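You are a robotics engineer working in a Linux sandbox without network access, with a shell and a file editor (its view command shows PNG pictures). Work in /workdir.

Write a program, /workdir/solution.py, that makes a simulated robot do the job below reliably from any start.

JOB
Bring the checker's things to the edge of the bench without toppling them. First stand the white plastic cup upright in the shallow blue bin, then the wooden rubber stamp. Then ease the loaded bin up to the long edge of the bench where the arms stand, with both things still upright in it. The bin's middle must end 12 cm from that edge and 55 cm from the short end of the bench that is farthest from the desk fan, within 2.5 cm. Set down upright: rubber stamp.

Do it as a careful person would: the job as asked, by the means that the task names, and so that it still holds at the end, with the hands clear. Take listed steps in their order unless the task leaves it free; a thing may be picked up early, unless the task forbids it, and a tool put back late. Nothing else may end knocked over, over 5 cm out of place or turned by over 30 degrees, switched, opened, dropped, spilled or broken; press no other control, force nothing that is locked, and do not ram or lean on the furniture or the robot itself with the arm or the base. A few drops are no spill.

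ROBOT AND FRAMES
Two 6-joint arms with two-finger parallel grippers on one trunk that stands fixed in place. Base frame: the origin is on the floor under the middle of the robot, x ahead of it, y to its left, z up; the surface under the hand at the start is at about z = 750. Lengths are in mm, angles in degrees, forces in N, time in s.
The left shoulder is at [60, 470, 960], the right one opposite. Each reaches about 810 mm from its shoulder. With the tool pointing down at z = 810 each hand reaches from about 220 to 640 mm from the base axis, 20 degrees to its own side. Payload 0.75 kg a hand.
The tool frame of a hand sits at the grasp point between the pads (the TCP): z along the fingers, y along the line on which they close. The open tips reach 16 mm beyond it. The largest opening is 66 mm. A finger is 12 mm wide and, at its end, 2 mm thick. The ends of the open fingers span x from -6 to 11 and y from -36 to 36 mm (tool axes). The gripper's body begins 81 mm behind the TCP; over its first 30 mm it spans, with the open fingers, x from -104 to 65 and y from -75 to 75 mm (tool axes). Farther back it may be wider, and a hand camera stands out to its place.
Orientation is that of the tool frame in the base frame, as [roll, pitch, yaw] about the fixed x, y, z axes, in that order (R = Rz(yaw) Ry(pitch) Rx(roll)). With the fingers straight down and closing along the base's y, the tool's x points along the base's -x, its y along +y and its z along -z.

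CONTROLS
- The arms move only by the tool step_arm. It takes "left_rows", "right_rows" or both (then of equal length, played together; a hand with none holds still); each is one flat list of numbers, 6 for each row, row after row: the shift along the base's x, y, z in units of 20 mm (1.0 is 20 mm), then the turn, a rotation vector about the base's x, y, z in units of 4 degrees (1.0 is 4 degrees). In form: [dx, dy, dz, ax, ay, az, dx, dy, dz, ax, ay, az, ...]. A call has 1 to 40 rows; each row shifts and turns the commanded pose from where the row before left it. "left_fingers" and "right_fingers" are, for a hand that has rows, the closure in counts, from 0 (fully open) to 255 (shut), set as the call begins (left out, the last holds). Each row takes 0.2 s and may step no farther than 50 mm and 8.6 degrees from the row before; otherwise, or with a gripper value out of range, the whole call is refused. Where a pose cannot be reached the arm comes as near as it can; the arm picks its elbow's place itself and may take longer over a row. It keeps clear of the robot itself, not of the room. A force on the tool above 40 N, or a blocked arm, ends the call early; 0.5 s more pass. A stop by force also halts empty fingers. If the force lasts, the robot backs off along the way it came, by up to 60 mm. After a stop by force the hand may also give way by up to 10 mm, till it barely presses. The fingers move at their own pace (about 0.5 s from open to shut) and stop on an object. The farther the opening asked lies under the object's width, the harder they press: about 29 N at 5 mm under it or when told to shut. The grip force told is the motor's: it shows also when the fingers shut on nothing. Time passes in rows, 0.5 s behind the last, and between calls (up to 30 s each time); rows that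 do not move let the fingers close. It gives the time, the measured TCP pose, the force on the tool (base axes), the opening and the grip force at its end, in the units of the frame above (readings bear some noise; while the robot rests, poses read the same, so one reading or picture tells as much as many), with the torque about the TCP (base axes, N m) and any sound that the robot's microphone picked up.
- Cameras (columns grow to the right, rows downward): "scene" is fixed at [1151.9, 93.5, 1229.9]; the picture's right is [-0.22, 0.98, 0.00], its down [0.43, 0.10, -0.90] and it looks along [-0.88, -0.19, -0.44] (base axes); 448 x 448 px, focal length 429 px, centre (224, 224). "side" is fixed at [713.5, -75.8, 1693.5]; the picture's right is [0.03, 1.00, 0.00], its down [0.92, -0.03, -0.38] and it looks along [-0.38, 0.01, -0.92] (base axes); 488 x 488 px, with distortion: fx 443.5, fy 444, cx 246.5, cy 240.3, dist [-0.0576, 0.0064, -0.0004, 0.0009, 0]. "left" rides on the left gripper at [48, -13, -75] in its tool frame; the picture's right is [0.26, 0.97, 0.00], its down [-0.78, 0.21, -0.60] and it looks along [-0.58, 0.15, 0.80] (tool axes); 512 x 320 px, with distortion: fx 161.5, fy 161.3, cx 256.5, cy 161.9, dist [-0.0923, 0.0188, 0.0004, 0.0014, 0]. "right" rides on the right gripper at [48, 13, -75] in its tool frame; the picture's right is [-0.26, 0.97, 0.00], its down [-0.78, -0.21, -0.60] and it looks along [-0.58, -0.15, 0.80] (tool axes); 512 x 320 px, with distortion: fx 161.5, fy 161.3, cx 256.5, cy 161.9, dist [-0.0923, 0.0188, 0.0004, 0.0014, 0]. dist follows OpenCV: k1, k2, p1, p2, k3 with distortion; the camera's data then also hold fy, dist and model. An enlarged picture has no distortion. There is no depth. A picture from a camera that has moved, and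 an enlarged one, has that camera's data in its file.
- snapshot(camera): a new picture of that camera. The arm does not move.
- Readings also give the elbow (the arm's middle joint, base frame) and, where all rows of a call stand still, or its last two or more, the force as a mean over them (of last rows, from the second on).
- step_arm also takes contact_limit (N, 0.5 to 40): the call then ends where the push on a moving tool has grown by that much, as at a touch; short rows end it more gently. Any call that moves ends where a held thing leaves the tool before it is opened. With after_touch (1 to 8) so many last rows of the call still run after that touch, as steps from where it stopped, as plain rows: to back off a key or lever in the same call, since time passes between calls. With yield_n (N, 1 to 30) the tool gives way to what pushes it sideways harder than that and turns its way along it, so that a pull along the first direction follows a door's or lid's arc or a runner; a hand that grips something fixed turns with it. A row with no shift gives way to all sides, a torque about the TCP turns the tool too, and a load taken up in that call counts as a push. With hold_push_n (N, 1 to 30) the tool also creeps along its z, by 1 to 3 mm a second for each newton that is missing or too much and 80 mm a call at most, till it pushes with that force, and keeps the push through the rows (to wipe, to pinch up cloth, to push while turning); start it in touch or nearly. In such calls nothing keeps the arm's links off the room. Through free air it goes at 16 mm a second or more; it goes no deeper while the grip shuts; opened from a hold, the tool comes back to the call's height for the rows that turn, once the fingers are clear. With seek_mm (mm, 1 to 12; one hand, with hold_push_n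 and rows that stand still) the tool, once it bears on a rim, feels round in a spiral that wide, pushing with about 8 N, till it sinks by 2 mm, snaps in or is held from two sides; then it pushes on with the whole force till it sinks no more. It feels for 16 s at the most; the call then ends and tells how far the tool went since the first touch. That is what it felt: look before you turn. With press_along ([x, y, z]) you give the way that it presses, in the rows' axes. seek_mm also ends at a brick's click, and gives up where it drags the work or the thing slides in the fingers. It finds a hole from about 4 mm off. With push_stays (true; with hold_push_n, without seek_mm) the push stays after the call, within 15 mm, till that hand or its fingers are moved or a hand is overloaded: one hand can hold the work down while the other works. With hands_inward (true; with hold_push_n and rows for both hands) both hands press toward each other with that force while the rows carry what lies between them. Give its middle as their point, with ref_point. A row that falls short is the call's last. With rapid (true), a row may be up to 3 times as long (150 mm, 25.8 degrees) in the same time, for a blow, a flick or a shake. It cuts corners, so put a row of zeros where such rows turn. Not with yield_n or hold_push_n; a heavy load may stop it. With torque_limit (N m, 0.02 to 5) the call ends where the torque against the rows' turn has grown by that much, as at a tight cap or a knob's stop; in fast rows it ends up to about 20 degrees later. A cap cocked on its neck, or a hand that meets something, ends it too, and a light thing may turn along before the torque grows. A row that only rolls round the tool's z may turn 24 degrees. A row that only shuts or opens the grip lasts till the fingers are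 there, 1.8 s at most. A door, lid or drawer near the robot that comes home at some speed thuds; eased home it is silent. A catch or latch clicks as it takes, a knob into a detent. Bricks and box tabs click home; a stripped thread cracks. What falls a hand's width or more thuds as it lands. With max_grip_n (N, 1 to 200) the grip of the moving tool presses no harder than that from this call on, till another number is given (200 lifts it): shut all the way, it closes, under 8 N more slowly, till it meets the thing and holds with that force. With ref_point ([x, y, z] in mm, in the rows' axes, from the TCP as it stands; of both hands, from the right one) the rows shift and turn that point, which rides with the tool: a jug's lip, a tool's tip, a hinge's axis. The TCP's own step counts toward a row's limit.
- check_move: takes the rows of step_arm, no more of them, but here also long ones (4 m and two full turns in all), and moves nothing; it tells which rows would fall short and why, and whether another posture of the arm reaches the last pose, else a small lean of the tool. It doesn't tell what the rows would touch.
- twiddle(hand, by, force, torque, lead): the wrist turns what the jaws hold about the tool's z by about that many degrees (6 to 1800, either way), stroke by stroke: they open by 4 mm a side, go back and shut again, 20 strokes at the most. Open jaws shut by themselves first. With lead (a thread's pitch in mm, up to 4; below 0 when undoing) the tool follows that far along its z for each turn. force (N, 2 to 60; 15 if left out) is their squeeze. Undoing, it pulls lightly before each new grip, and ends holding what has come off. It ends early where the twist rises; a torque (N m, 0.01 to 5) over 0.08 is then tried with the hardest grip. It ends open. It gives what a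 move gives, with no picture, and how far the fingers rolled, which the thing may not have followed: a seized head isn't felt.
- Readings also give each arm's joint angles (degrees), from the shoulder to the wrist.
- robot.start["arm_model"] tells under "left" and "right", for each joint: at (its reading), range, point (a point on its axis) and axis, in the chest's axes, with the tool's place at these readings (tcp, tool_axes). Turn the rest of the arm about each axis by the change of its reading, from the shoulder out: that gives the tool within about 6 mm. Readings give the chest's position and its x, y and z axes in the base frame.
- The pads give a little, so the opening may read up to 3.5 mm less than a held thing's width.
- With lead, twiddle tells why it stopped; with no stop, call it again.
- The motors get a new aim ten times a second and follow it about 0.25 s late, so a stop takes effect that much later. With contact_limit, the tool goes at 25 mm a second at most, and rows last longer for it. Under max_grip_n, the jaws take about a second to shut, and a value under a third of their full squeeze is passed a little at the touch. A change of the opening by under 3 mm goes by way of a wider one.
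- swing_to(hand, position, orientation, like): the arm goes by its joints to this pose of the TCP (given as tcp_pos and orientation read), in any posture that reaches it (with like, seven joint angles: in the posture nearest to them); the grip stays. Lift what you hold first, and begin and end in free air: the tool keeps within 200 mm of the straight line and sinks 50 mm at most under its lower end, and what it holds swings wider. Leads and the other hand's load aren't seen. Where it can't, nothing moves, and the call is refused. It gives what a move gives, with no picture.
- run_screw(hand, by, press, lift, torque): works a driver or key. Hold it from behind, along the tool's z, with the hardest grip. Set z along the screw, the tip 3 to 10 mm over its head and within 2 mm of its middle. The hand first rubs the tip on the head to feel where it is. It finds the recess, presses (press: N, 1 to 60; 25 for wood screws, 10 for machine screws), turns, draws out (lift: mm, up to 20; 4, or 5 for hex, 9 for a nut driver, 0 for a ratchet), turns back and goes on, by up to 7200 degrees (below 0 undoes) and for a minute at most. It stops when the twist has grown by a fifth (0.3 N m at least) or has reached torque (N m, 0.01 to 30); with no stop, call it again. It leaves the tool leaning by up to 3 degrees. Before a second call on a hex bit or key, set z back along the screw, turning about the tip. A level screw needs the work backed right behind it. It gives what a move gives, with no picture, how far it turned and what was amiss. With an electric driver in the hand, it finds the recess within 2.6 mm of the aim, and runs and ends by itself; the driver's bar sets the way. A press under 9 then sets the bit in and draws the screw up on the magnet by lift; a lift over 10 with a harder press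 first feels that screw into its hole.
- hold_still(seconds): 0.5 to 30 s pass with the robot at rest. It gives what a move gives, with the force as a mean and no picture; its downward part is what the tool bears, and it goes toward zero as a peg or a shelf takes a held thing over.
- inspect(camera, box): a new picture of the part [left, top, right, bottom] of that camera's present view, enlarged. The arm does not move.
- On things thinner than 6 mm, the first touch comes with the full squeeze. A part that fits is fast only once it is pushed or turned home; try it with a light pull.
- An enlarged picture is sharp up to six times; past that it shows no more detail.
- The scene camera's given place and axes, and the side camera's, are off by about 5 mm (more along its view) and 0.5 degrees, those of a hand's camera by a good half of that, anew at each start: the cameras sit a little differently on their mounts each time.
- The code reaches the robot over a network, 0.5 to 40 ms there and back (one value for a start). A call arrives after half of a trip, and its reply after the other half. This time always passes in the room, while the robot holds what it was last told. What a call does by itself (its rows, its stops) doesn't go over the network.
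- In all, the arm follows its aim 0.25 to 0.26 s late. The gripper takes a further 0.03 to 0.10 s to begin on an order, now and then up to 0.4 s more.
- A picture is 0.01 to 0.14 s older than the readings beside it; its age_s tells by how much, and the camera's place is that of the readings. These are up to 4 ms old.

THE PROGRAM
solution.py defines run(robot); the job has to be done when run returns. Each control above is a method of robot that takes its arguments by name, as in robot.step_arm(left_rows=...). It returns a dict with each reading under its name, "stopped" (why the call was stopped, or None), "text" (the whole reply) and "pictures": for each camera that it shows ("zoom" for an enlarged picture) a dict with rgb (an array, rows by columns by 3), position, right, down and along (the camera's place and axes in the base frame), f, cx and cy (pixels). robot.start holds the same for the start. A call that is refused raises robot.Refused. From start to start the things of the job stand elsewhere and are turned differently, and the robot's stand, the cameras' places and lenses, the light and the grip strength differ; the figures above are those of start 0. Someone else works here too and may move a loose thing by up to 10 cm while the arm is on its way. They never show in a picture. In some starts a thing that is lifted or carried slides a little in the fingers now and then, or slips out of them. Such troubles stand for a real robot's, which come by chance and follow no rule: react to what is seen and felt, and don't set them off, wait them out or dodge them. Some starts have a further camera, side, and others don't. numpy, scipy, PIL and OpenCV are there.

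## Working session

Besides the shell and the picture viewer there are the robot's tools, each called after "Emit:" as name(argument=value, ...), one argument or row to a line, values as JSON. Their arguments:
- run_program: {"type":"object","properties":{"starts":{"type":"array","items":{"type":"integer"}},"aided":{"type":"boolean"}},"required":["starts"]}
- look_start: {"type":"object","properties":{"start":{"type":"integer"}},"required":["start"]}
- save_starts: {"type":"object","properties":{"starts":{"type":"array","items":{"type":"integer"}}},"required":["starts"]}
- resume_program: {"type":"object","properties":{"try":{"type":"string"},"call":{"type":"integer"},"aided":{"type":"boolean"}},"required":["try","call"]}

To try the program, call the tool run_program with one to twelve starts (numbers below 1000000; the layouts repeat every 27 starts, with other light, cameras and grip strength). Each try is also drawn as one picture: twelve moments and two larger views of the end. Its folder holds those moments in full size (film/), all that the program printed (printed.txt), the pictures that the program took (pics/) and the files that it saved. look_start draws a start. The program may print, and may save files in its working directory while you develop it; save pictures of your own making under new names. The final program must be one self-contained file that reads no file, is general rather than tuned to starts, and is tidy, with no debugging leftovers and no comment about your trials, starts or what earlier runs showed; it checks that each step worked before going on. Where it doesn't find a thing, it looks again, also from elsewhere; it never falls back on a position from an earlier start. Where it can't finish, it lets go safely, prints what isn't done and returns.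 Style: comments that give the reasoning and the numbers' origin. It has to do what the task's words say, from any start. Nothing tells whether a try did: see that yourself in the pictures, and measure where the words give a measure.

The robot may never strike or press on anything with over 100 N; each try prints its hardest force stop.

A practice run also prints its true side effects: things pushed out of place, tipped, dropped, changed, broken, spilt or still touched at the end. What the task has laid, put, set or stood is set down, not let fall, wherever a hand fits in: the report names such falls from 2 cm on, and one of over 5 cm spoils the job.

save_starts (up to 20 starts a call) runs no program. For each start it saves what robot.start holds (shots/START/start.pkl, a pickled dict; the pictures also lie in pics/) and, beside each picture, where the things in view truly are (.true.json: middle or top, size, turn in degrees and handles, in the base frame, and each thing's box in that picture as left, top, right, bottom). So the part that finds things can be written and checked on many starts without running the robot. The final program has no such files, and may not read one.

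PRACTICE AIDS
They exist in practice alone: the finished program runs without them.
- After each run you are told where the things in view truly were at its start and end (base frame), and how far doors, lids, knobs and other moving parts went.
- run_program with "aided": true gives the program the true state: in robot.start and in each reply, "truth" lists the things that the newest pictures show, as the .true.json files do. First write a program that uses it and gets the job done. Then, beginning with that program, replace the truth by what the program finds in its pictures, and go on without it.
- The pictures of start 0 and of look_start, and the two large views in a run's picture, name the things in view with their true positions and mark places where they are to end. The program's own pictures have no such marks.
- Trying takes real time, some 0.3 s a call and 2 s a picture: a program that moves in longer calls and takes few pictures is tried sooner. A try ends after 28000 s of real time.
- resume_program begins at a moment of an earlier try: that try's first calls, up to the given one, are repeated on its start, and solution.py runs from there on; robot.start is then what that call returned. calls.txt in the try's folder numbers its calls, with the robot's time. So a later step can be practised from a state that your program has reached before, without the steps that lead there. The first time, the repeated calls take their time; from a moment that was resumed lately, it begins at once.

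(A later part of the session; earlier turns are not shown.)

```bash
cd /workdir && sed -n 1,420p solution.py
```

```text
"""Stands the white cup and the rubber stamp in the blue bin, then slides the bin to its place at the bench's edge.

The arms' readings are off by some degrees, which is too much for this job. So the hand cameras first map the printed
cloth on the bench; every later picture is matched to that map, which tells where its camera, and so the hand, truly
is. Cup, stamp and bin are found by fitting their outlines to the pictures. A planner picks hand, grip and spot by
reach and clearance. The main loop always does the first step that the pictures show as not yet done, so a thing that
is moved or lost on the way is found and fetched again.

Lengths are in mm and in the base frame unless said otherwise. R is a rotation matrix and p a position.
Sizes and colours of the things were measured in the cameras' pictures.
"""

import collections
import copy
import itertools

import cv2
import numpy as np
from scipy import optimize, spatial
from scipy.spatial.transform import Rotation

# The height of the bench top, from the robot's data.
BENCH_Z = 750.0
UP = np.array([0.0, 0.0, 1.0])


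def unit(v):
    return v / np.linalg.norm(v, axis=-1, keepdims=True)


def turn(rotvec):
    return Rotation.from_rotvec(rotvec).as_matrix()


def rotvec_of(matrix):
    return Rotation.from_matrix(matrix).as_rotvec()


def inverse(R, p):
    return R.T, -R.T @ p


def ramp(x, low, high):
    """0 at low, 1 at high and level beyond; low may be the greater."""
    return np.clip((x - low) / (high - low), 0, 1)


# ---------------------------------------------------------------------------------------------------------------------
# Pictures
# ---------------------------------------------------------------------------------------------------------------------

def disc(radius):
    return cv2.getStructuringElement(cv2.MORPH_ELLIPSE, (2 * radius + 1, 2 * radius + 1))


def opened(mask, radius):
    return cv2.morphologyEx(mask.astype(np.uint8), cv2.MORPH_OPEN, disc(radius)) > 0


def grown(mask, radius):
    return cv2.dilate(mask.astype(np.uint8), disc(radius)) > 0


def large(mask, pixels):
    """The mask's patches of at least that size."""
    _, labels, stats, _ = cv2.connectedComponentsWithStats(mask.astype(np.uint8))
    return mask & (stats[:, cv2.CC_STAT_AREA] >= pixels)[labels]


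def sample(image, uv):
    """Bilinear values of an image at pixel places of any array shape."""
    flat = uv.reshape(-1, 2).astype(np.float32)
    count = len(flat)
    # cv2.remap takes maps of under 32767 columns, so the list is folded.
    folded = np.pad(flat, ((0, -count % 1024), (0, 0))).reshape(-1, 1024, 2)
    out = cv2.remap(image, folded, None, cv2.INTER_LINEAR, borderMode=cv2.BORDER_REPLICATE)
    return out.reshape((-1,) + image.shape[2:])[:count].reshape(uv.shape[:-1] + image.shape[2:])


class View:
    """A picture, the pose that was read for its camera (C0, R0) and the true one (C, R)."""

    def __init__(self, picture, camera, white=(0.0, 0.0)):
        self.camera = camera
        self.rgb = np.ascontiguousarray(picture["rgb"])
        self.f = np.array([picture["f"], picture.get("fy", picture["f"])], float)
        # The given centre counts from a pixel's corner, OpenCV from its middle.
        self.centre = np.array([picture["cx"], picture["cy"]], float) - 0.5
        self.dist = np.array(picture.get("dist", np.zeros(5)), float)
        u, _, vt = np.linalg.svd(np.array([picture[k] for k in ("right", "down", "along")], float).T)
        self.C0, self.R0 = np.array(picture["position"], float), u @ vt
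        self.C, self.R = self.C0.copy(), self.R0.copy()
        # How far the read pose may be off (mm, degrees): a hand's by its joints, a fixed camera's by its mount.
        self.doubt = (6.0, 3.0 if camera in ("left", "right") else 0.5)
        self.joints = self.bin = None
        self.size = np.array(self.rgb.shape[1::-1])
        # The cloth is the brightest large thing and fills over a sixth of any picture.
        self.level = np.percentile(self.rgb.max(2), 85) + 1.0
        self.balance(white)

    def balance(self, white):
        """Takes the camera's colour cast out, and marks the black robot and the blue bin."""
        rgb = cv2.GaussianBlur(self.rgb.astype(np.float32), (0, 0), 0.6)
        log = np.log(rgb + 8)
        # Redness and yellowness are log ratios of the channels, 0 for white; light is 1 for the lit cloth.
        red, yellow = log[..., 0] - log[..., 1] - white[0], log[..., 1] - log[..., 2] - white[1]
        light = rgb.max(2) / self.level
        self.white, self.tints, self.likeness = white, (red, yellow, light), {}
        # The bin has 2.5 times as much blue as red or more (the log of that is 0.9).
        blue = opened((red + yellow < -0.9) & (light > 0.25), 2)
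        # The robot is a third as light as the cloth at most, and big; small dark patches are print or shade.
        dark = large(opened((light < 0.36) & (red + yellow < 0.28), 3) & ~blue, 900)
        self.clear = ~grown(dark, 1)
        self.cloth = ~grown(dark | opened(blue, 7), 2)
        # The bin's whole outline, closed over what stands in front of it and drawn in by 3 pixels.
        self.by_bin = np.zeros(light.shape, np.uint8)
        patches = grown(large(blue, 900), 20).astype(np.uint8)
        for patch in cv2.findContours(patches, cv2.RETR_EXTERNAL, cv2.CHAIN_APPROX_SIMPLE)[0]:
            cv2.fillConvexPoly(self.by_bin, cv2.convexHull(patch), 1)
        self.by_bin = cv2.erode(self.by_bin, disc(23))

    def hide(self, lumps):
        """Counts as unseen what lies within the outlines of these convex lumps of points."""
        mask = np.zeros(self.clear.shape, np.uint8)
        for lump in lumps:
            lump = lump[(lump - self.C) @ self.R[:, 2] > 10]
            if len(lump):
                cv2.fillConvexPoly(mask, cv2.convexHull(np.rint(self.project(lump)).astype(np.int32)), 1)
        self.clear = self.clear & ~grown(mask, 1)

    def project(self, points):
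        """Pixel places of points, with OpenCV's lens model. What is behind the camera lands far outside."""
        local = (np.asarray(points, float) - self.C) @ self.R
        xy = np.clip(local[..., :2] / np.maximum(local[..., 2:], 1e-3), -4, 4)
        x, y = xy[..., 0], xy[..., 1]
        k1, k2, p1, p2, k3 = self.dist
        r2 = x * x + y * y
        gain = 1 + r2 * (k1 + r2 * (k2 + r2 * k3))
        bent = np.stack([x * gain + 2 * p1 * x * y + p2 * (r2 + 2 * x * x),
                         y * gain + 2 * p2 * x * y + p1 * (r2 + 2 * y * y)], -1)
        return bent * self.f + self.centre

    def rays_to(self, points):
        """Unit rays toward the points, in the camera's own axes."""
        return unit(points - self.C) @ self.R

    def pixel_at(self, points):
        """How many mm a pixel covers at each point."""
        return np.linalg.norm(points - self.C, axis=-1) / self.f[0]

    def shows(self, uv, mask):
        """Whether each pixel place is in the picture and on the mask."""
        index = np.clip(np.rint(uv), 0, self.size - 1).astype(int)
        return ((uv >= 0) & (uv <= self.size - 1)).all(-1) & mask[index[..., 1], index[..., 0]]


# ---------------------------------------------------------------------------------------------------------------------
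# The map of the bench: the cloth's print tells where a camera truly is
# ---------------------------------------------------------------------------------------------------------------------

# The plan is a picture of the bench top from straight above: rows along x, columns along y.
# Its cell is about what a pixel of a hand's camera covers from 300 mm; it spans all that the arms could reach.
CELL = 2.0
PLAN_ORIGIN = np.array([100.0, -1000.0])
PLAN_SHAPE = (400, 1000)
# Half the side of a patch that is matched, in cells: enough to hold a stripe's edge and some print.
PATCH = 10


def plan_to_base(cells):
    """Points on the bench for places (column, row) on the plan."""
    cells = np.asarray(cells, float).reshape(-1, 2)
    return np.c_[PLAN_ORIGIN + CELL * cells[:, ::-1], np.full(len(cells), BENCH_Z)]


class Plan:
    """A view laid flat on the bench top."""
    POINTS = plan_to_base(np.dstack(np.indices(PLAN_SHAPE)[::-1])).reshape(*PLAN_SHAPE, 3)

    def __init__(self, view):
        uv = view.project(self.POINTS).astype(np.float32)
        steps = [np.linalg.norm(np.gradient(uv, axis=axis), axis=2) for axis in (0, 1)]
        # In pixels a mm; where a pixel covers over 7 mm, the print is lost.
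        self.sharpness = np.minimum(*steps) / CELL
        self.valid = view.shows(uv, view.cloth) & (self.sharpness > 1 / 7)
        self.rgb = cv2.remap(view.rgb, uv, None, cv2.INTER_LINEAR).astype(np.float32)
        # Detail is brightness relative to the 50 mm around, so that light, shade and colour cast drop out.
        weight = self.valid.astype(np.float32)[..., None]
        mean = cv2.blur(self.rgb * weight, (25, 25)) / (cv2.blur(weight, (25, 25))[..., None] + 1e-3)
        self.detail = cv2.GaussianBlur((self.rgb / (mean + 10) - mean / (mean + 10)) * weight, (0, 0), 0.8)


def peak_offset(three):
    """Where the parabola through three scores peaks, from the middle one."""
    bend = three[0] - 2 * three[1] + three[2]
    return 0.5 * (three[0] - three[2]) / bend if bend < 0 else 0.0


def match_plans(a, b, reach, most=150):
    """Places on plan a and the same places on plan b, sought up to `reach` mm apart."""
    span = int(reach / CELL)
    usable = cv2.blur((a.valid & b.valid).astype(np.float32), (2 * PATCH + 1,) * 2) > 0.9
    border = PATCH + span
    usable[:border] = usable[-border:] = usable[:, :border] = usable[:, -border:] = False
    corners = cv2.goodFeaturesToTrack(a.detail[..., 1], most, 0.01, 9, mask=usable.astype(np.uint8), blockSize=9)
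    here, there = [], []
    for u, v in ([] if corners is None else corners.reshape(-1, 2).astype(int)):
        patch = a.detail[v - PATCH:v + PATCH + 1, u - PATCH:u + PATCH + 1]
        window = b.detail[v - border:v + border + 1, u - border:u + border + 1]
        score = cv2.matchTemplate(window, patch, cv2.TM_CCOEFF_NORMED)
        _, best, _, (i, j) = cv2.minMaxLoc(score)
        if best > 0.6 and 0 < i < 2 * span and 0 < j < 2 * span:
            here.append((u, v))
            there.append((u - span + i + peak_offset(score[j, i - 1:i + 2]),
                          v - span + j + peak_offset(score[j - 1:j + 2, i])))
    if len(here) < 10:
        return np.zeros((0, 3)), np.zeros((0, 3))
    # Only matches on the flat cloth obey one homography; ten that do are no chance.
    here, there = np.array(here, float), np.array(there)
    _, good = cv2.findHomography(here, there, cv2.RANSAC, 1.2)
    good = np.zeros(len(here), bool) if good is None or good.sum() < 10 else good.ravel() > 0
    return plan_to_base(here[good]), plan_to_base(there[good])


def ground_and_slope(view, rays):
    """Where camera rays meet the bench, the slope of that by the camera's shift and turn, and its blur."""
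    d = rays @ view.R.T
    arm = d * ((BENCH_Z - view.C[2]) / d[:, 2:])
    by_shift = np.eye(3)[:2] - (d[:, :2] / d[:, 2:])[:, :, None] * UP
    by_turn = np.cross(arm[:, None, :], by_shift)
    blur = np.linalg.norm(arm, axis=1) / view.f[0] * rays[:, 2] / np.sqrt(np.abs(d[:, 2]))
    return (view.C + arm)[:, :2], np.concatenate([by_shift, by_turn], 2), blur


def adjust(views, ties):
    """Bundle adjustment of the views' poses on the flat bench.

    A tie is a view and its rays, then a second view and its rays to the same places, or None and those places."""
    slot = {view: slice(6 * k, 6 * k + 6) for k, view in enumerate(views)}
    for step in range(12):
        normal, pull = np.zeros((6 * len(views),) * 2), np.zeros(6 * len(views))
        for view in views:
            own = slot[view]
            trust = np.repeat([view.doubt[0], np.radians(view.doubt[1])], 3) ** -2.0
            normal[own, own] += np.diag(trust)
            pull[own] -= trust * np.r_[view.C - view.C0, rotvec_of(view.R @ view.R0.T)]
        for a, rays_a, b, rays_b in ties:
            place, slope, blur = ground_and_slope(a, rays_a)
            slopes = [(a, slope)]
            if b is None:
                other = rays_b[:, :2]
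            else:
                other, slope, blur_b = ground_and_slope(b, rays_b)
                slopes.append((b, -slope))
                blur = np.hypot(blur, blur_b)
            miss = place - other
            for view, slope in slopes:
                # A miss counts relative to the cameras' height, or shrinking the whole scene would pay.
                slope[:, :, 2] -= miss / ((view.C[2] - BENCH_Z) * len(slopes))
            # A match is good to 0.3 mm and a quarter of a pixel. Step by step, false ones are given less say.
            sigma = 0.3 + 0.25 * blur
            weight = sigma ** -2 / (1 + (miss ** 2).sum(1) / (sigma * max(1.5, 20 / 2 ** step)) ** 2)
            for view, slope in slopes:
                pull[slot[view]] -= np.einsum("n,nij,ni->j", weight, slope, miss)
                for second, second_slope in slopes:
                    normal[slot[view], slot[second]] += np.einsum("n,nij,nik->jk", weight, slope, second_slope)
        change = np.linalg.solve(normal, pull)
        for view in views:
            shift, twist = change[slot[view]].reshape(2, 3)
            view.C, view.R = view.C + shift, turn(twist) @ view.R


def tie_views(views, reach, same_camera=False):
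    """Corrects the views' poses so that all show the print at the same places."""
    plans = [Plan(view) for view in views]
    ties = []
    for (a, plan_a), (b, plan_b) in itertools.combinations(zip(views, plans), 2):
        if same_camera and a.camera != b.camera:
            continue
        here, there = match_plans(plan_a, plan_b, reach, 80)
        if len(here):
            ties.append((a, a.rays_to(here), b, b.rays_to(there)))
    adjust(views, ties)


# ---------------------------------------------------------------------------------------------------------------------
# The things: their shapes and colours, and how they are found in pictures
# ---------------------------------------------------------------------------------------------------------------------

def lathe(profile, count=32):
    """Points on the rings (radius, height) of a turned body."""
    angle = np.linspace(0, 2 * np.pi, count, endpoint=False)
    return np.concatenate([np.c_[r * np.cos(angle), r * np.sin(angle), np.full(count, z)] for r, z in profile])


def slab(levels):
    """Points on the rounded rectangles (length in x, length in y, corner radius, height) of a box."""
    points = []
    for x, y, r, z in levels:
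        for a in np.radians(np.arange(0, 360, 18) + 9):
            c, s = np.cos(a), np.sin(a)
            points.append([np.sign(c) * (x / 2 - r) + r * c, np.sign(s) * (y / 2 - r) + r * s, z])
    return np.array(points)


class Shape:
    """A thing's convex parts (origin: middle of its foot), its colour test and the ways it can rest.

    A rest is a lean (rotation vector, degrees) and the turns about the vertical at which it is sought."""

    def __init__(self, name, parts, colour, rests):
        self.name, self.parts, self.colour, self.rests = name, parts, colour, rests
        self.points = np.concatenate(parts)
        self.faces = [np.unique(spatial.ConvexHull(part).equations.round(6), axis=0) for part in parts]
        self.middle = (self.points.min(0) + self.points.max(0)) / 2
        self.length = np.ptp(self.points, axis=0).max()

    def resting(self, lean, yaw, xy, floor):
        """The thing on a floor of that height, with its middle over xy."""
        R = turn(UP * yaw) @ turn(np.radians(lean))
        p = np.r_[xy - (R @ self.middle)[:2], floor - (self.points @ R.T)[:, 2].min()]
        return Thing(self, R, p)


class Thing:
    """A shape at a pose, with how well the pictures bore it out (0 to 1)."""

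    def __init__(self, shape, R, p, quality=0.0):
        self.shape, self.R, self.p, self.quality = shape, R, p, quality

    def placed(self, points):
        """From the thing's own frame to the one that it stands in; local is the reverse."""
        return np.asarray(points, float) @ self.R.T + self.p

    def local(self, points):
        return (points - self.p) @ self.R

    def moved(self, R, shift):
        return Thing(self.shape, R @ self.R, R @ self.p + shift, self.quality)

    def outside_by(self, points):
        """Roughly how far each point is outside the thing, taken as solid; below 0 it is inside."""
        local = self.local(points)
        return np.min([(local @ faces[:, :3].T + faces[:, 3]).max(-1) for faces in self.shape.faces], 0)

    @property
    def middle(self):
        return self.placed(self.shape.middle)

    @property
    def tilt(self):
        return np.degrees(np.arccos(np.clip(self.R[2, 2], -1, 1)))

    @property
    def lying(self):
        return bool(self.tilt > 45)

    @property
    def lowest(self):
        return self.placed(self.shape.points)[:, 2].min()


# The colour tests give 0 to 1. Each ramp spans the gap between the thing's own values and those of its surroundings.

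def cup_colour(red, yellow, light, by_bin):
    """White, or tinted up to half as blue as the bin by the light that the bin throws back."""
    tint = np.clip(-red - yellow, 0, 0.75)
    return (ramp(np.abs(red + 0.35 * tint) / (1 + 2 * tint), 0.075, 0.035) * ramp(light, 0.22, 0.34)
            * ramp(np.abs(yellow + 0.65 * tint) / (1 + 2 * tint), 0.14, 0.08))


def stamp_colour(red, yellow, light, by_bin):
    """Yellower than the pink cloth. In the bin's blue light its shaded sides turn dark grey."""
    shaded = np.maximum(ramp(red + yellow, 0.0, 0.2), ramp(red + yellow, -0.9, -0.5) * ramp(light, 0.5, 0.4))
    return np.maximum(ramp(yellow, 0.09, 0.21) * ramp(red, 0.06, 0.14), by_bin * shaded)


def bin_colour(red, yellow, light, by_bin):
    """Deep blue, but only pale blue where the rim glints."""
    return (0.6 * ramp(red + yellow, -0.2, -0.5) + 0.4 * ramp(red + yellow, -0.5, -1.1)) * ramp(light, 0.05, 0.1)


def yaws(span, count):
    return np.radians(np.linspace(0, span, count, endpoint=False))


# The cup is a cone that stands, or lies on its side.
CUP_TOP, CUP_RADIUS, CUP_TAPER = 100.0, 36.3, np.radians(4.3)
CUP = Shape("cup", [lathe([(26, 0), (29, 3), (CUP_RADIUS, CUP_TOP)])], cup_colour,
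            [((0, 0, 0), yaws(360, 1)), ((85.7, 0, 0), yaws(360, 12))])
# The stamp is a block, a neck and a knob. Fallen, it lies on the knob and on a long or a short side of the block.
KNOB_HEIGHT = 62.0
STAMP = Shape("stamp", [slab([(54, 24, 2, 0), (58, 27, 2, 4), (58, 27, 2, 13.5), (55, 24, 2, 15)]),
                        lathe([(8, 15), (6.5, 32)], 16),
                        lathe([(6.5, 32), (10, 44), (13.8, 54), (15.2, KNOB_HEIGHT), (12.5, 69), (6, 75)], 24)],
              stamp_colour, [((0, 0, 0), yaws(180, 6)), ((88, 0, 0), yaws(360, 16)), ((0, 105, 0), yaws(360, 16))])
# The bin is a broad rim on a tub. BIN_LIP is from the rim's outside to the tub's inside.
BIN_SIZE, BIN_TOP, BIN_LIP, BIN_FLOOR = np.array([210.0, 303.0]), 78.0, 14.0, 4.0
BIN = Shape("bin", [slab([(*BIN_SIZE, 18, 63), (*BIN_SIZE, 18, 76), (*BIN_SIZE - 4, 16, BIN_TOP)]),
                    slab([(182, 275, 14, 0), (192, 285, 14, 63)])], bin_colour, [((0, 0, 0), yaws(180, 12))])


def likeness(view, shape):
    """How much each pixel has the shape's colour (0 to 1)."""
    if shape not in view.likeness:
        view.likeness[shape] = shape.colour(*view.tints, view.by_bin).astype(np.float32)
    return view.likeness[shape]


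def white_of(views):
    """The colour cast of a camera, from the cloth's white stripes."""
    # Only the bench's front counts, and there neither overexposed pixels nor the darkest third, which is print.
    ahead = (np.abs(Plan.POINTS[..., :2] - [470, 0]) < [170, 500]).all(-1)
    pixels = np.concatenate([plan.rgb[plan.valid & ahead] for plan in map(Plan, views)])
    pixels = pixels[(pixels.max(1) < 250) & (pixels.sum(1) > np.percentile(pixels.sum(1), 30))]
    log = np.log(pixels + 8)
    red, yellow = log[:, 0] - log[:, 1], log[:, 1] - log[:, 2]
    # The white stripes are the less red two fifths of the cloth; this is their middle.
    white = np.percentile(red, 20)
    return np.array([white, np.median(yellow[np.abs(red - white) < 0.015])])
```

Emit:
run_program(
  starts=[143,144,145,146,147,148,149,150,151,152,153,154],
)

```text
start 143: the program ran to its end; ended at 293 s after 238 calls; force stops 0; side effects: none; picture: runs/027_start143/film.png
truly, at the start (base frame, mm): reject cup middle [294.0, -189.0, 800.0], turned -74.0 degrees; shallow blue bin top [611.0, -108.0, 754.0], turned -180.0 degrees; rubber stamp middle [359.0, 264.0, 788.0], turned 83.0 degrees; shallow bin middle [611.0, -108.0, 789.0], turned -180.0 degrees; bare bench strip top [370.0, -100.0, 750.0], turned 90.0 degrees; dial middle [555.0, 250.0, 798.0], turned to 0.0 degrees (shut 0.0, open 355.0); nozzle cap middle [635.0, -365.0, 838.0], turned 65.0 degrees; clockwork timer middle [555.0, 250.0, 767.0], turned -110.0 degrees; fresh glue bottle middle [635.0, -365.0, 798.0], turned 65.0 degrees; nozzle cap middle [700.0, -420.0, 838.0], turned 115.0 degrees
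truly, at the end (base frame, mm): reject cup middle [376.0, 36.0, 804.0], turned -93.0 degrees; shallow blue bin top [354.0, 128.0, 754.0], turned 178.0 degrees; rubber stamp middle [314.0, 107.0, 792.0], turned 13.0 degrees; shallow bin middle [354.0, 128.0, 789.0], turned 178.0 degrees; bare bench strip top [370.0, -100.0, 750.0], turned 90.0 degrees; ink pad middle [595.0, 535.0, 758.0], turned 90.0 degrees; batch card middle [570.0, 390.0, 751.0], turned 94.0 degrees; nozzle cap middle [635.0, -365.0, 838.0], turned 65.0 degrees
truly, parts that move: dial turns from 0 (shut) to 355 (open) degrees: 0 at the start, 0 to 0 on the way, 0 at the end; bench scale tare button slides from 0 (shut) to 2 (open) mm: -0 at the start, -0 to -0 on the way, -0 at the end
Done: cup and stamp stand in the bin at its place.

start 144: the program ran to its end; ended at 272 s after 222 calls; force stops 0; side effects: none; picture: runs/027_start144/film.png
truly, at the start (base frame, mm): reject cup middle [395.0, -250.0, 800.0], turned 107.0 degrees; shallow blue bin top [599.0, -51.0, 754.0], turned 180.0 degrees; rubber stamp middle [340.0, 151.0, 788.0], turned -151.0 degrees; shallow bin middle [599.0, -51.0, 789.0], turned 180.0 degrees; bare bench strip top [370.0, -100.0, 750.0], turned 90.0 degrees; dial middle [555.0, 250.0, 798.0], turned to 0.0 degrees (shut 0.0, open 355.0); clockwork timer middle [555.0, 250.0, 767.0], turned -110.0 degrees; nozzle cap middle [635.0, -365.0, 838.0], turned 65.0 degrees; batch card middle [570.0, 390.0, 751.0], turned 94.0 degrees; fresh glue bottle middle [635.0, -365.0, 798.0], turned 65.0 degrees
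truly, at the end (base frame, mm): reject cup middle [320.0, 36.0, 804.0], turned 115.0 degrees; shallow blue bin top [358.0, 126.0, 754.0], turned 178.0 degrees; rubber stamp middle [362.0, 193.0, 792.0], turned -150.0 degrees; shallow bin middle [358.0, 126.0, 789.0], turned 178.0 degrees; bare bench strip top [370.0, -100.0, 750.0], turned 90.0 degrees; ink pad middle [595.0, 535.0, 758.0], turned 90.0 degrees; nozzle cap middle [635.0, -365.0, 838.0], turned 65.0 degrees; batch card middle [570.0, 390.0, 751.0], turned 94.0 degrees
truly, parts that move: dial turns from 0 (shut) to 355 (open) degrees: 0 at the start, 0 to 0 on the way, 0 at the end; bench scale tare button slides from 0 (shut) to 2 (open) mm: -0 at the start, -0 to -0 on the way, -0 at the end
Done: cup and stamp stand in the bin at its place.

start 145: the program ran to its end; ended at 236 s after 192 calls; force stops 0; side effects: none; picture: runs/027_start145/film.png
truly, at the start (base frame, mm): reject cup middle [296.0, -191.0, 800.0], turned 1.0 degrees; shallow blue bin top [509.0, -31.0, 754.0], turned 180.0 degrees; rubber stamp middle [366.0, 191.0, 788.0], turned 119.0 degrees; shallow bin middle [509.0, -31.0, 789.0], turned 180.0 degrees; bare bench strip top [370.0, -50.0, 750.0], turned 90.0 degrees; dial middle [555.0, 300.0, 798.0], turned to 0.0 degrees (shut 0.0, open 355.0); clockwork timer middle [555.0, 300.0, 767.0], turned -110.0 degrees; nozzle cap middle [635.0, -315.0, 838.0], turned 65.0 degrees; fresh glue bottle middle [635.0, -315.0, 798.0], turned 65.0 degrees; nozzle cap middle [700.0, -370.0, 838.0], turned 115.0 degrees; batch card middle [570.0, 440.0, 751.0], turned 94.0 degrees; fresh glue bottle middle [700.0, -370.0, 798.0], turned 115.0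 degrees
truly, at the end (base frame, mm): reject cup middle [340.0, 94.0, 804.0], turned -1.0 degrees; shallow blue bin top [358.0, 182.0, 754.0], turned 179.0 degrees; rubber stamp middle [317.0, 249.0, 792.0], turned 149.0 degrees; shallow bin middle [358.0, 182.0, 789.0], turned 179.0 degrees; bare bench strip top [370.0, -50.0, 750.0], turned 90.0 degrees; batch card middle [570.0, 440.0, 751.0], turned 94.0 degrees; ink pad middle [595.0, 585.0, 758.0], turned 90.0 degrees; dial middle [555.0, 300.0, 798.0], turned to 0.0 degrees (shut 0.0, open 355.0)
truly, parts that move: dial turns from 0 (shut) to 355 (open) degrees: 0 at the start, 0 to 0 on the way, 0 at the end; desk fan vanes turns from 0 (shut) to 180 (open) degrees: 0 at the start, 0 to 0 on the way, 0 at the end; bench scale tare button slides from 0 (shut) to 2 (open) mm: -0 at the start, -0 to -0 on the way, -0 at the end
Done: cup and stamp stand in the bin at its place.

start 146: the program ran to its end; ended at 228 s after 185 calls; force stops 0; side effects: none; picture: runs/027_start146/film.png
truly, at the start (base frame, mm): reject cup middle [415.0, -338.0, 800.0], turned 39.0 degrees; shallow blue bin top [547.0, -68.0, 754.0], turned 180.0 degrees; rubber stamp middle [384.0, 29.0, 788.0], turned -65.0 degrees; shallow bin middle [547.0, -68.0, 789.0], turned 180.0 degrees; bare bench strip top [370.0, -150.0, 750.0], turned 90.0 degrees; nozzle cap middle [635.0, -415.0, 838.0], turned 65.0 degrees; fresh glue bottle middle [635.0, -415.0, 798.0], turned 65.0 degrees; dial middle [555.0, 200.0, 798.0], turned to 0.0 degrees (shut 0.0, open 355.0); nozzle cap middle [700.0, -470.0, 838.0], turned 115.0 degrees; clockwork timer middle [555.0, 200.0, 767.0], turned -110.0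 degrees; fresh glue bottle middle [700.0, -470.0, 798.0], turned 115.0 degrees; tyre bag middle [793.0, -362.0, 775.0]; batch card middle [570.0, 340.0, 751.0], turned 94.0 degrees; bench scale middle [665.0, -640.0, 759.0], turned -90.0 degrees; bench scale tare button middle [579.0, -695.0, 769.0], slid to -0.0 (shut 0.0, open 2.0)
truly, at the end (base frame, mm): reject cup middle [402.0, -11.0, 804.0], turned 70.0 degrees; shallow blue bin top [359.0, 80.0, 754.0], turned 179.0 degrees; rubber stamp middle [313.0, 55.0, 792.0], turned -87.0 degrees; shallow bin middle [359.0, 80.0, 789.0], turned 179.0 degrees; bare bench strip top [370.0, -150.0, 750.0], turned 90.0 degrees; nozzle cap middle [635.0, -415.0, 838.0], turned 65.0 degrees; ink pad middle [595.0, 485.0, 758.0], turned 90.0 degrees
truly, parts that move: dial turns from 0 (shut) to 355 (open) degrees: 0 at the start, 0 to 0 on the way, 0 at the end; bench scale tare button slides from 0 (shut) to 2 (open) mm: -0 at the start, -0 to -0 on the way, -0 at the end
Done: cup and stamp stand in the bin at its place.

start 147: the program ran to its end; ended at 235 s after 197 calls; force stops 0; side effects: none; picture: runs/027_start147/film.png
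truly, at the start (base frame, mm): reject cup middle [304.0, -231.0, 800.0], turned -106.0 degrees; shallow blue bin top [633.0, -166.0, 754.0], turned 180.0 degrees; rubber stamp middle [457.0, 76.0, 788.0], turned 169.0 degrees; shallow bin middle [633.0, -166.0, 789.0], turned 180.0 degrees; bare bench strip top [370.0, -150.0, 750.0], turned 90.0 degrees; nozzle cap middle [635.0, -415.0, 838.0], turned 65.0 degrees; fresh glue bottle middle [635.0, -415.0, 798.0], turned 65.0 degrees; dial middle [555.0, 200.0, 798.0], turned to 0.0 degrees (shut 0.0, open 355.0); clockwork timer middle [555.0, 200.0, 767.0], turned -110.0 degrees; nozzle cap middle [700.0, -470.0, 838.0], turned 115.0 degrees; fresh glue bottle middle [700.0, -470.0, 798.0], turned 115.0 degrees; tyre bag middle [793.0, -362.0, 775.0]; batch card middle [570.0, 340.0, 751.0], turned 94.0 degrees; bench scale middle [665.0, -640.0, 759.0], turned -90.0 degrees
truly, at the end (base frame, mm): reject cup middle [359.0, -8.0, 804.0], turned -95.0 degrees; shallow blue bin top [355.0, 80.0, 754.0], turned 178.0 degrees; rubber stamp middle [356.0, 146.0, 792.0], turned 159.0 degrees; shallow bin middle [355.0, 80.0, 789.0], turned 178.0 degrees; bare bench strip top [370.0, -150.0, 750.0], turned 90.0 degrees; nozzle cap middle [635.0, -415.0, 838.0], turned 65.0 degrees; ink pad middle [595.0, 485.0, 758.0], turned 90.0 degrees
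truly, parts that move: dial turns from 0 (shut) to 355 (open) degrees: 0 at the start, 0 to 0 on the way, 0 at the end; bench scale tare button slides from 0 (shut) to 2 (open) mm: -0 at the start, -0 to -0 on the way, -0 at the end
Done: cup and stamp stand in the bin at its place.

start 148: the program ran to its end; ended at 236 s after 194 calls; force stops 0; side effects: none; picture: runs/027_start148/film.png
truly, at the start (base frame, mm): reject cup middle [405.0, -208.0, 800.0], turned -96.0 degrees; shallow blue bin top [554.0, 32.0, 754.0], turned -180.0 degrees; rubber stamp middle [416.0, 374.0, 788.0], turned 44.0 degrees; shallow bin middle [554.0, 32.0, 789.0], turned -180.0 degrees; bare bench strip top [320.0, -50.0, 750.0], turned 90.0 degrees; dial middle [505.0, 300.0, 798.0], turned to 0.0 degrees (shut 0.0, open 355.0); clockwork timer middle [505.0, 300.0, 767.0], turned -110.0 degrees; nozzle cap middle [585.0, -315.0, 838.0], turned 65.0 degrees
truly, at the end (base frame, mm): reject cup middle [296.0, 93.0, 804.0], turned -58.0 degrees; shallow blue bin top [311.0, 180.0, 754.0], turned -180.0 degrees; rubber stamp middle [288.0, 249.0, 792.0], turned 16.0 degrees; shallow bin middle [311.0, 180.0, 789.0], turned -180.0 degrees; bare bench strip top [320.0, -50.0, 750.0], turned 90.0 degrees; bench scale tare button middle [529.0, -595.0, 769.0], slid to -0.0 (shut 0.0, open 2.0); batch card middle [520.0, 440.0, 751.0], turned 94.0 degrees; ink pad middle [545.0, 585.0, 758.0], turned 90.0 degrees; desk fan vanes middle [611.0, -826.0, 1015.0], turned to 0.0 degrees (shut 0.0, open 180.0); dial middle [505.0, 300.0, 798.0], turned to 0.0 degrees (shut 0.0, open 355.0); bench scale middle [615.0, -540.0, 759.0], turned -90.0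 degrees; nozzle cap middle [585.0, -315.0, 838.0], turned 65.0 degrees; clockwork timer middle [505.0, 300.0, 767.0], turned -110.0 degrees; nozzle cap middle [650.0, -370.0, 838.0], turned 115.0 degrees
truly, parts that move: dial turns from 0 (shut) to 355 (open) degrees: 0 at the start, 0 to 0 on the way, 0 at the end; bench scale tare button slides from 0 (shut) to 2 (open) mm: -0 at the start, -0 to -0 on the way, -0 at the end; desk fan vanes turns from 0 (shut) to 180 (open) degrees: 0 at the start, 0 to 0 on the way, 0 at the end
Done: cup and stamp stand in the bin at its place.

start 149: the program ran to its end; ended at 240 s after 196 calls; force stops 0; side effects: none; picture: runs/027_start149/film.png
truly, at the start (base frame, mm): reject cup middle [321.0, -305.0, 800.0], turned 92.0 degrees; shallow blue bin top [556.0, 31.0, 754.0], turned 180.0 degrees; rubber stamp middle [367.0, 360.0, 788.0], turned -47.0 degrees; shallow bin middle [556.0, 31.0, 789.0], turned 180.0 degrees; bare bench strip top [320.0, 0.0, 750.0], turned 90.0 degrees; dial middle [505.0, 350.0, 798.0], turned to 0.0 degrees (shut 0.0, open 355.0); clockwork timer middle [505.0, 350.0, 767.0], turned -110.0 degrees; batch card middle [520.0, 490.0, 751.0], turned 94.0 degrees; nozzle cap middle [585.0, -265.0, 838.0], turned 65.0 degrees; fresh glue bottle middle [585.0, -265.0, 798.0], turned 65.0 degrees; plain toy head middle [808.0, 255.0, 779.0], turned -61.0 degrees; plain toy head middle [810.0, 219.0, 784.0], turned 159.0 degrees; plain toy head middle [820.0, 271.0, 783.0], turned 162.0 degrees; plain toy head middle [822.0, 237.0, 781.0], turned -130.0 degrees; plain toy head middle [814.0, 299.0, 763.0], turned 128.0 degrees; plain toy head middle [814.0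, 204.0, 771.0], turned 172.0 degrees
truly, at the end (base frame, mm): reject cup middle [295.0, 138.0, 804.0], turned 122.0 degrees; shallow blue bin top [311.0, 227.0, 754.0], turned -179.0 degrees; rubber stamp middle [266.0, 293.0, 792.0], turned -45.0 degrees; shallow bin middle [311.0, 227.0, 789.0], turned -179.0 degrees; bare bench strip top [320.0, 0.0, 750.0], turned 90.0 degrees; bench scale tare button middle [529.0, -545.0, 769.0], slid to -0.0 (shut 0.0, open 2.0); batch card middle [520.0, 490.0, 751.0], turned 94.0 degrees; dial middle [505.0, 350.0, 798.0], turned to 0.0 degrees (shut 0.0, open 355.0); ink pad middle [545.0, 635.0, 758.0], turned 90.0 degrees; clockwork timer middle [505.0, 350.0, 767.0], turned -110.0 degrees; desk fan middle [593.0, -814.0, 949.0], turned 155.0 degrees; bench scale middle [615.0, -490.0, 759.0], turned -90.0 degrees
truly, parts that move: dial turns from 0 (shut) to 355 (open) degrees: 0 at the start, 0 to 0 on the way, 0 at the end; bench scale tare button slides from 0 (shut) to 2 (open) mm: -0 at the start, -0 to -0 on the way, -0 at the end; desk fan vanes turns from 0 (shut) to 180 (open) degrees: 0 at the start, 0 to 0 on the way, 0 at the end
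Done: cup and stamp stand in the bin at its place.

start 150: the program ran to its end; ended at 238 s after 198 calls; force stops 0; side effects: none; picture: runs/027_start150/film.png
truly, at the start (base frame, mm): reject cup middle [330.0, -405.0, 800.0], turned -108.0 degrees; shallow blue bin top [553.0, -59.0, 754.0], turned 180.0 degrees; rubber stamp middle [315.0, 99.0, 788.0], turned -61.0 degrees; shallow bin middle [553.0, -59.0, 789.0], turned 180.0 degrees; bare bench strip top [320.0, -100.0, 750.0], turned 90.0 degrees; dial middle [505.0, 250.0, 798.0], turned to 0.0 degrees (shut 0.0, open 355.0); clockwork timer middle [505.0, 250.0, 767.0], turned -110.0 degrees; nozzle cap middle [585.0, -365.0, 838.0], turned 65.0 degrees; fresh glue bottle middle [585.0, -365.0, 798.0], turned 65.0 degrees; nozzle cap middle [650.0, -420.0, 838.0], turned 115.0 degrees; batch card middle [520.0, 390.0, 751.0], turned 94.0 degrees; fresh glue bottle middle [650.0, -420.0, 798.0], turned 115.0 degrees; tyre bag middle [743.0, -312.0, 775.0]; bench scale middle [615.0, -590.0, 759.0], turned -90.0 degrees; bench scale tare button middle [529.0, -645.0, 769.0], slid to -0.0 (shut 0.0, open 2.0)
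truly, at the end (base frame, mm): reject cup middle [272.0, 41.0, 804.0], turned -100.0 degrees; shallow blue bin top [311.0, 130.0, 754.0], turned 178.0 degrees; rubber stamp middle [265.0, 176.0, 792.0], turned -103.0 degrees; shallow bin middle [311.0, 130.0, 789.0], turned 178.0 degrees; bare bench strip top [320.0, -100.0, 750.0], turned 90.0 degrees; bench scale tare button middle [529.0, -645.0, 769.0], slid to -0.0 (shut 0.0, open 2.0); ink pad middle [545.0, 535.0, 758.0], turned 90.0 degrees; nozzle cap middle [585.0, -365.0, 838.0], turned 65.0 degrees; batch card middle [520.0, 390.0, 751.0], turned 94.0 degrees; bench scale middle [615.0, -590.0, 759.0], turned -90.0 degrees; nozzle cap middle [650.0, -420.0, 838.0], turned 115.0 degrees; fresh glue bottle middle [585.0, -365.0, 798.0], turned 65.0 degrees; desk fan vanes middle [611.0, -877.0, 1015.0], turned to 0.0 degrees (shut 0.0, open 180.0); dial middle [505.0, 250.0, 798.0], turned to 0.0 degrees (shut 0.0, open 355.0)
truly, parts that move: dial turns from 0 (shut) to 355 (open) degrees: 0 at the start, 0 to 0 on the way, 0 at the end; bench scale tare button slides from 0 (shut) to 2 (open) mm: -0 at the start, -0 to -0 on the way, -0 at the end; desk fan vanes turns from 0 (shut) to 180 (open) degrees: 0 at the start, 0 to 0 on the way, 0 at the end
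Done: cup and stamp stand in the bin at its place.

start 151: the program ran to its end; ended at 233 s after 192 calls; force stops 0; side effects: none; picture: runs/027_start151/film.png
truly, at the start (base frame, mm): reject cup middle [418.0, -372.0, 800.0], turned -173.0 degrees; shallow blue bin top [509.0, -134.0, 754.0], turned 180.0 degrees; rubber stamp middle [325.0, 134.0, 788.0], turned -135.0 degrees; shallow bin middle [509.0, -134.0, 789.0], turned 180.0 degrees; bare bench strip top [370.0, -100.0, 750.0], turned 90.0 degrees; dial middle [555.0, 250.0, 798.0], turned to 0.0 degrees (shut 0.0, open 355.0); nozzle cap middle [635.0, -365.0, 838.0], turned 65.0 degrees; clockwork timer middle [555.0, 250.0, 767.0], turned -110.0 degrees; fresh glue bottle middle [635.0, -365.0, 798.0], turned 65.0 degrees; nozzle cap middle [700.0, -420.0, 838.0], turned 115.0 degrees; fresh glue bottle middle [700.0, -420.0, 798.0], turned 115.0 degrees; batch card middle [570.0, 390.0, 751.0], turned 94.0 degrees; bench scale tare button middle [579.0, -645.0, 769.0], slid to -0.0 (shut 0.0, open 2.0)
truly, at the end (base frame, mm): reject cup middle [321.0, 32.0, 804.0], turned -167.0 degrees; shallow blue bin top [357.0, 125.0, 754.0], turned -180.0 degrees; rubber stamp middle [375.0, 190.0, 792.0], turned -149.0 degrees; shallow bin middle [357.0, 125.0, 789.0], turned -180.0 degrees; bare bench strip top [370.0, -100.0, 750.0], turned 90.0 degrees; bench scale tare button middle [579.0, -645.0, 769.0], slid to -0.0 (shut 0.0, open 2.0); ink pad middle [595.0, 535.0, 758.0], turned 90.0 degrees; batch card middle [570.0, 390.0, 751.0], turned 94.0 degrees; nozzle cap middle [635.0, -365.0, 838.0], turned 65.0 degrees
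truly, parts that move: dial turns from 0 (shut) to 355 (open) degrees: 0 at the start, 0 to 0 on the way, 0 at the end; bench scale tare button slides from 0 (shut) to 2 (open) mm: -0 at the start, -0 to -0 on the way, -0 at the end
Done: cup and stamp stand in the bin at its place.

start 152: the program ran to its end; ended at 242 s after 199 calls; force stops 0; side effects: none; picture: runs/027_start152/film.png
truly, at the start (base frame, mm): reject cup middle [344.0, -289.0, 800.0], turned 96.0 degrees; shallow blue bin top [548.0, -28.0, 754.0], turned 180.0 degrees; rubber stamp middle [423.0, 199.0, 788.0], turned -140.0 degrees; shallow bin middle [548.0, -28.0, 789.0], turned 180.0 degrees; bare bench strip top [370.0, -50.0, 750.0], turned 90.0 degrees; dial middle [555.0, 300.0, 798.0], turned to 0.0 degrees (shut 0.0, open 355.0); clockwork timer middle [555.0, 300.0, 767.0], turned -110.0 degrees; nozzle cap middle [635.0, -315.0, 838.0], turned 65.0 degrees
truly, at the end (base frame, mm): reject cup middle [381.0, 90.0, 804.0], turned 122.0 degrees; shallow blue bin top [357.0, 178.0, 754.0], turned 179.0 degrees; rubber stamp middle [316.0, 269.0, 792.0], turned -148.0 degrees; shallow bin middle [357.0, 178.0, 789.0], turned 179.0 degrees; bare bench strip top [370.0, -50.0, 750.0], turned 90.0 degrees; bench scale tare button middle [579.0, -595.0, 769.0], slid to -0.0 (shut 0.0, open 2.0); batch card middle [570.0, 440.0, 751.0], turned 94.0 degrees; ink pad middle [595.0, 585.0, 758.0], turned 90.0 degrees; dial middle [555.0, 300.0, 798.0], turned to 0.0 degrees (shut 0.0, open 355.0)
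truly, parts that move: dial turns from 0 (shut) to 355 (open) degrees: 0 at the start, 0 to 0 on the way, 0 at the end; bench scale tare button slides from 0 (shut) to 2 (open) mm: -0 at the start, -0 to -0 on the way, -0 at the end; desk fan vanes turns from 0 (shut) to 180 (open) degrees: 0 at the start, 0 to 0 on the way, 0 at the end
Done: cup and stamp stand in the bin at its place.

start 153: the program ran to its end; ended at 231 s after 179 calls; force stops 0; side effects: none; picture: runs/027_start153/film.png
truly, at the start (base frame, mm): reject cup middle [401.0, -282.0, 800.0], turned 133.0 degrees; shallow blue bin top [535.0, -21.0, 754.0], turned 180.0 degrees; rubber stamp middle [385.0, 185.0, 788.0], turned -77.0 degrees; shallow bin middle [535.0, -21.0, 789.0], turned 180.0 degrees; bare bench strip top [370.0, -50.0, 750.0], turned 90.0 degrees; dial middle [555.0, 300.0, 798.0], turned to 0.0 degrees (shut 0.0, open 355.0); clockwork timer middle [555.0, 300.0, 767.0], turned -110.0 degrees
truly, at the end (base frame, mm): reject cup middle [340.0, 86.0, 804.0], turned 179.0 degrees; shallow blue bin top [362.0, 175.0, 754.0], turned 179.0 degrees; rubber stamp middle [323.0, 243.0, 792.0], turned -63.0 degrees; shallow bin middle [362.0, 175.0, 789.0], turned 179.0 degrees; bare bench strip top [370.0, -50.0, 750.0], turned 90.0 degrees; batch card middle [570.0, 440.0, 751.0], turned 94.0 degrees; ink pad middle [595.0, 585.0, 758.0], turned 90.0 degrees; dial middle [555.0, 300.0, 798.0], turned to 0.0 degrees (shut 0.0, open 355.0)
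truly, parts that move: dial turns from 0 (shut) to 355 (open) degrees: 0 at the start, 0 to 0 on the way, 0 at the end; bench scale tare button slides from 0 (shut) to 2 (open) mm: -0 at the start, -0 to -0 on the way, -0 at the end; desk fan vanes turns from 0 (shut) to 180 (open) degrees: 0 at the start, 0 to 0 on the way, 0 at the end
Done: cup and stamp stand in the bin at its place.

start 154: the program ran to its end; ended at 286 s after 251 calls; force stops 0; side effects: none; picture: runs/027_start154/film.png
truly, at the start (base frame, mm): reject cup middle [304.0, -274.0, 800.0], turned 156.0 degrees; shallow blue bin top [550.0, -155.0, 754.0], turned -180.0 degrees; rubber stamp middle [433.0, 211.0, 788.0], turned 43.0 degrees; shallow bin middle [550.0, -155.0, 789.0], turned -180.0 degrees; bare bench strip top [370.0, -150.0, 750.0], turned 90.0 degrees; dial middle [555.0, 200.0, 798.0], turned to 0.0 degrees (shut 0.0, open 355.0); clockwork timer middle [555.0, 200.0, 767.0], turned -110.0 degrees; nozzle cap middle [635.0, -415.0, 838.0], turned 65.0 degrees; batch card middle [570.0, 340.0, 751.0], turned 94.0 degrees; fresh glue bottle middle [635.0, -415.0, 798.0], turned 65.0 degrees
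truly, at the end (base frame, mm): reject cup middle [379.0, -10.0, 804.0], turned 174.0 degrees; shallow blue bin top [356.0, 79.0, 754.0], turned 180.0 degrees; rubber stamp middle [315.0, 98.0, 792.0], turned -14.0 degrees; shallow bin middle [356.0, 79.0, 789.0], turned 180.0 degrees; bare bench strip top [370.0, -150.0, 750.0], turned 90.0 degrees; bench scale tare button middle [579.0, -695.0, 769.0], slid to -0.0 (shut 0.0, open 2.0); nozzle cap middle [635.0, -415.0, 838.0], turned 65.0 degrees; ink pad middle [595.0, 485.0, 758.0], turned 90.0 degrees
truly, parts that move: dial turns from 0 (shut) to 355 (open) degrees: 0 at the start, 0 to 0 on the way, 0 at the end; bench scale tare button slides from 0 (shut) to 2 (open) mm: -0 at the start, -0 to -0 on the way, -0 at the end
Done: cup and stamp stand in the bin at its place.
```

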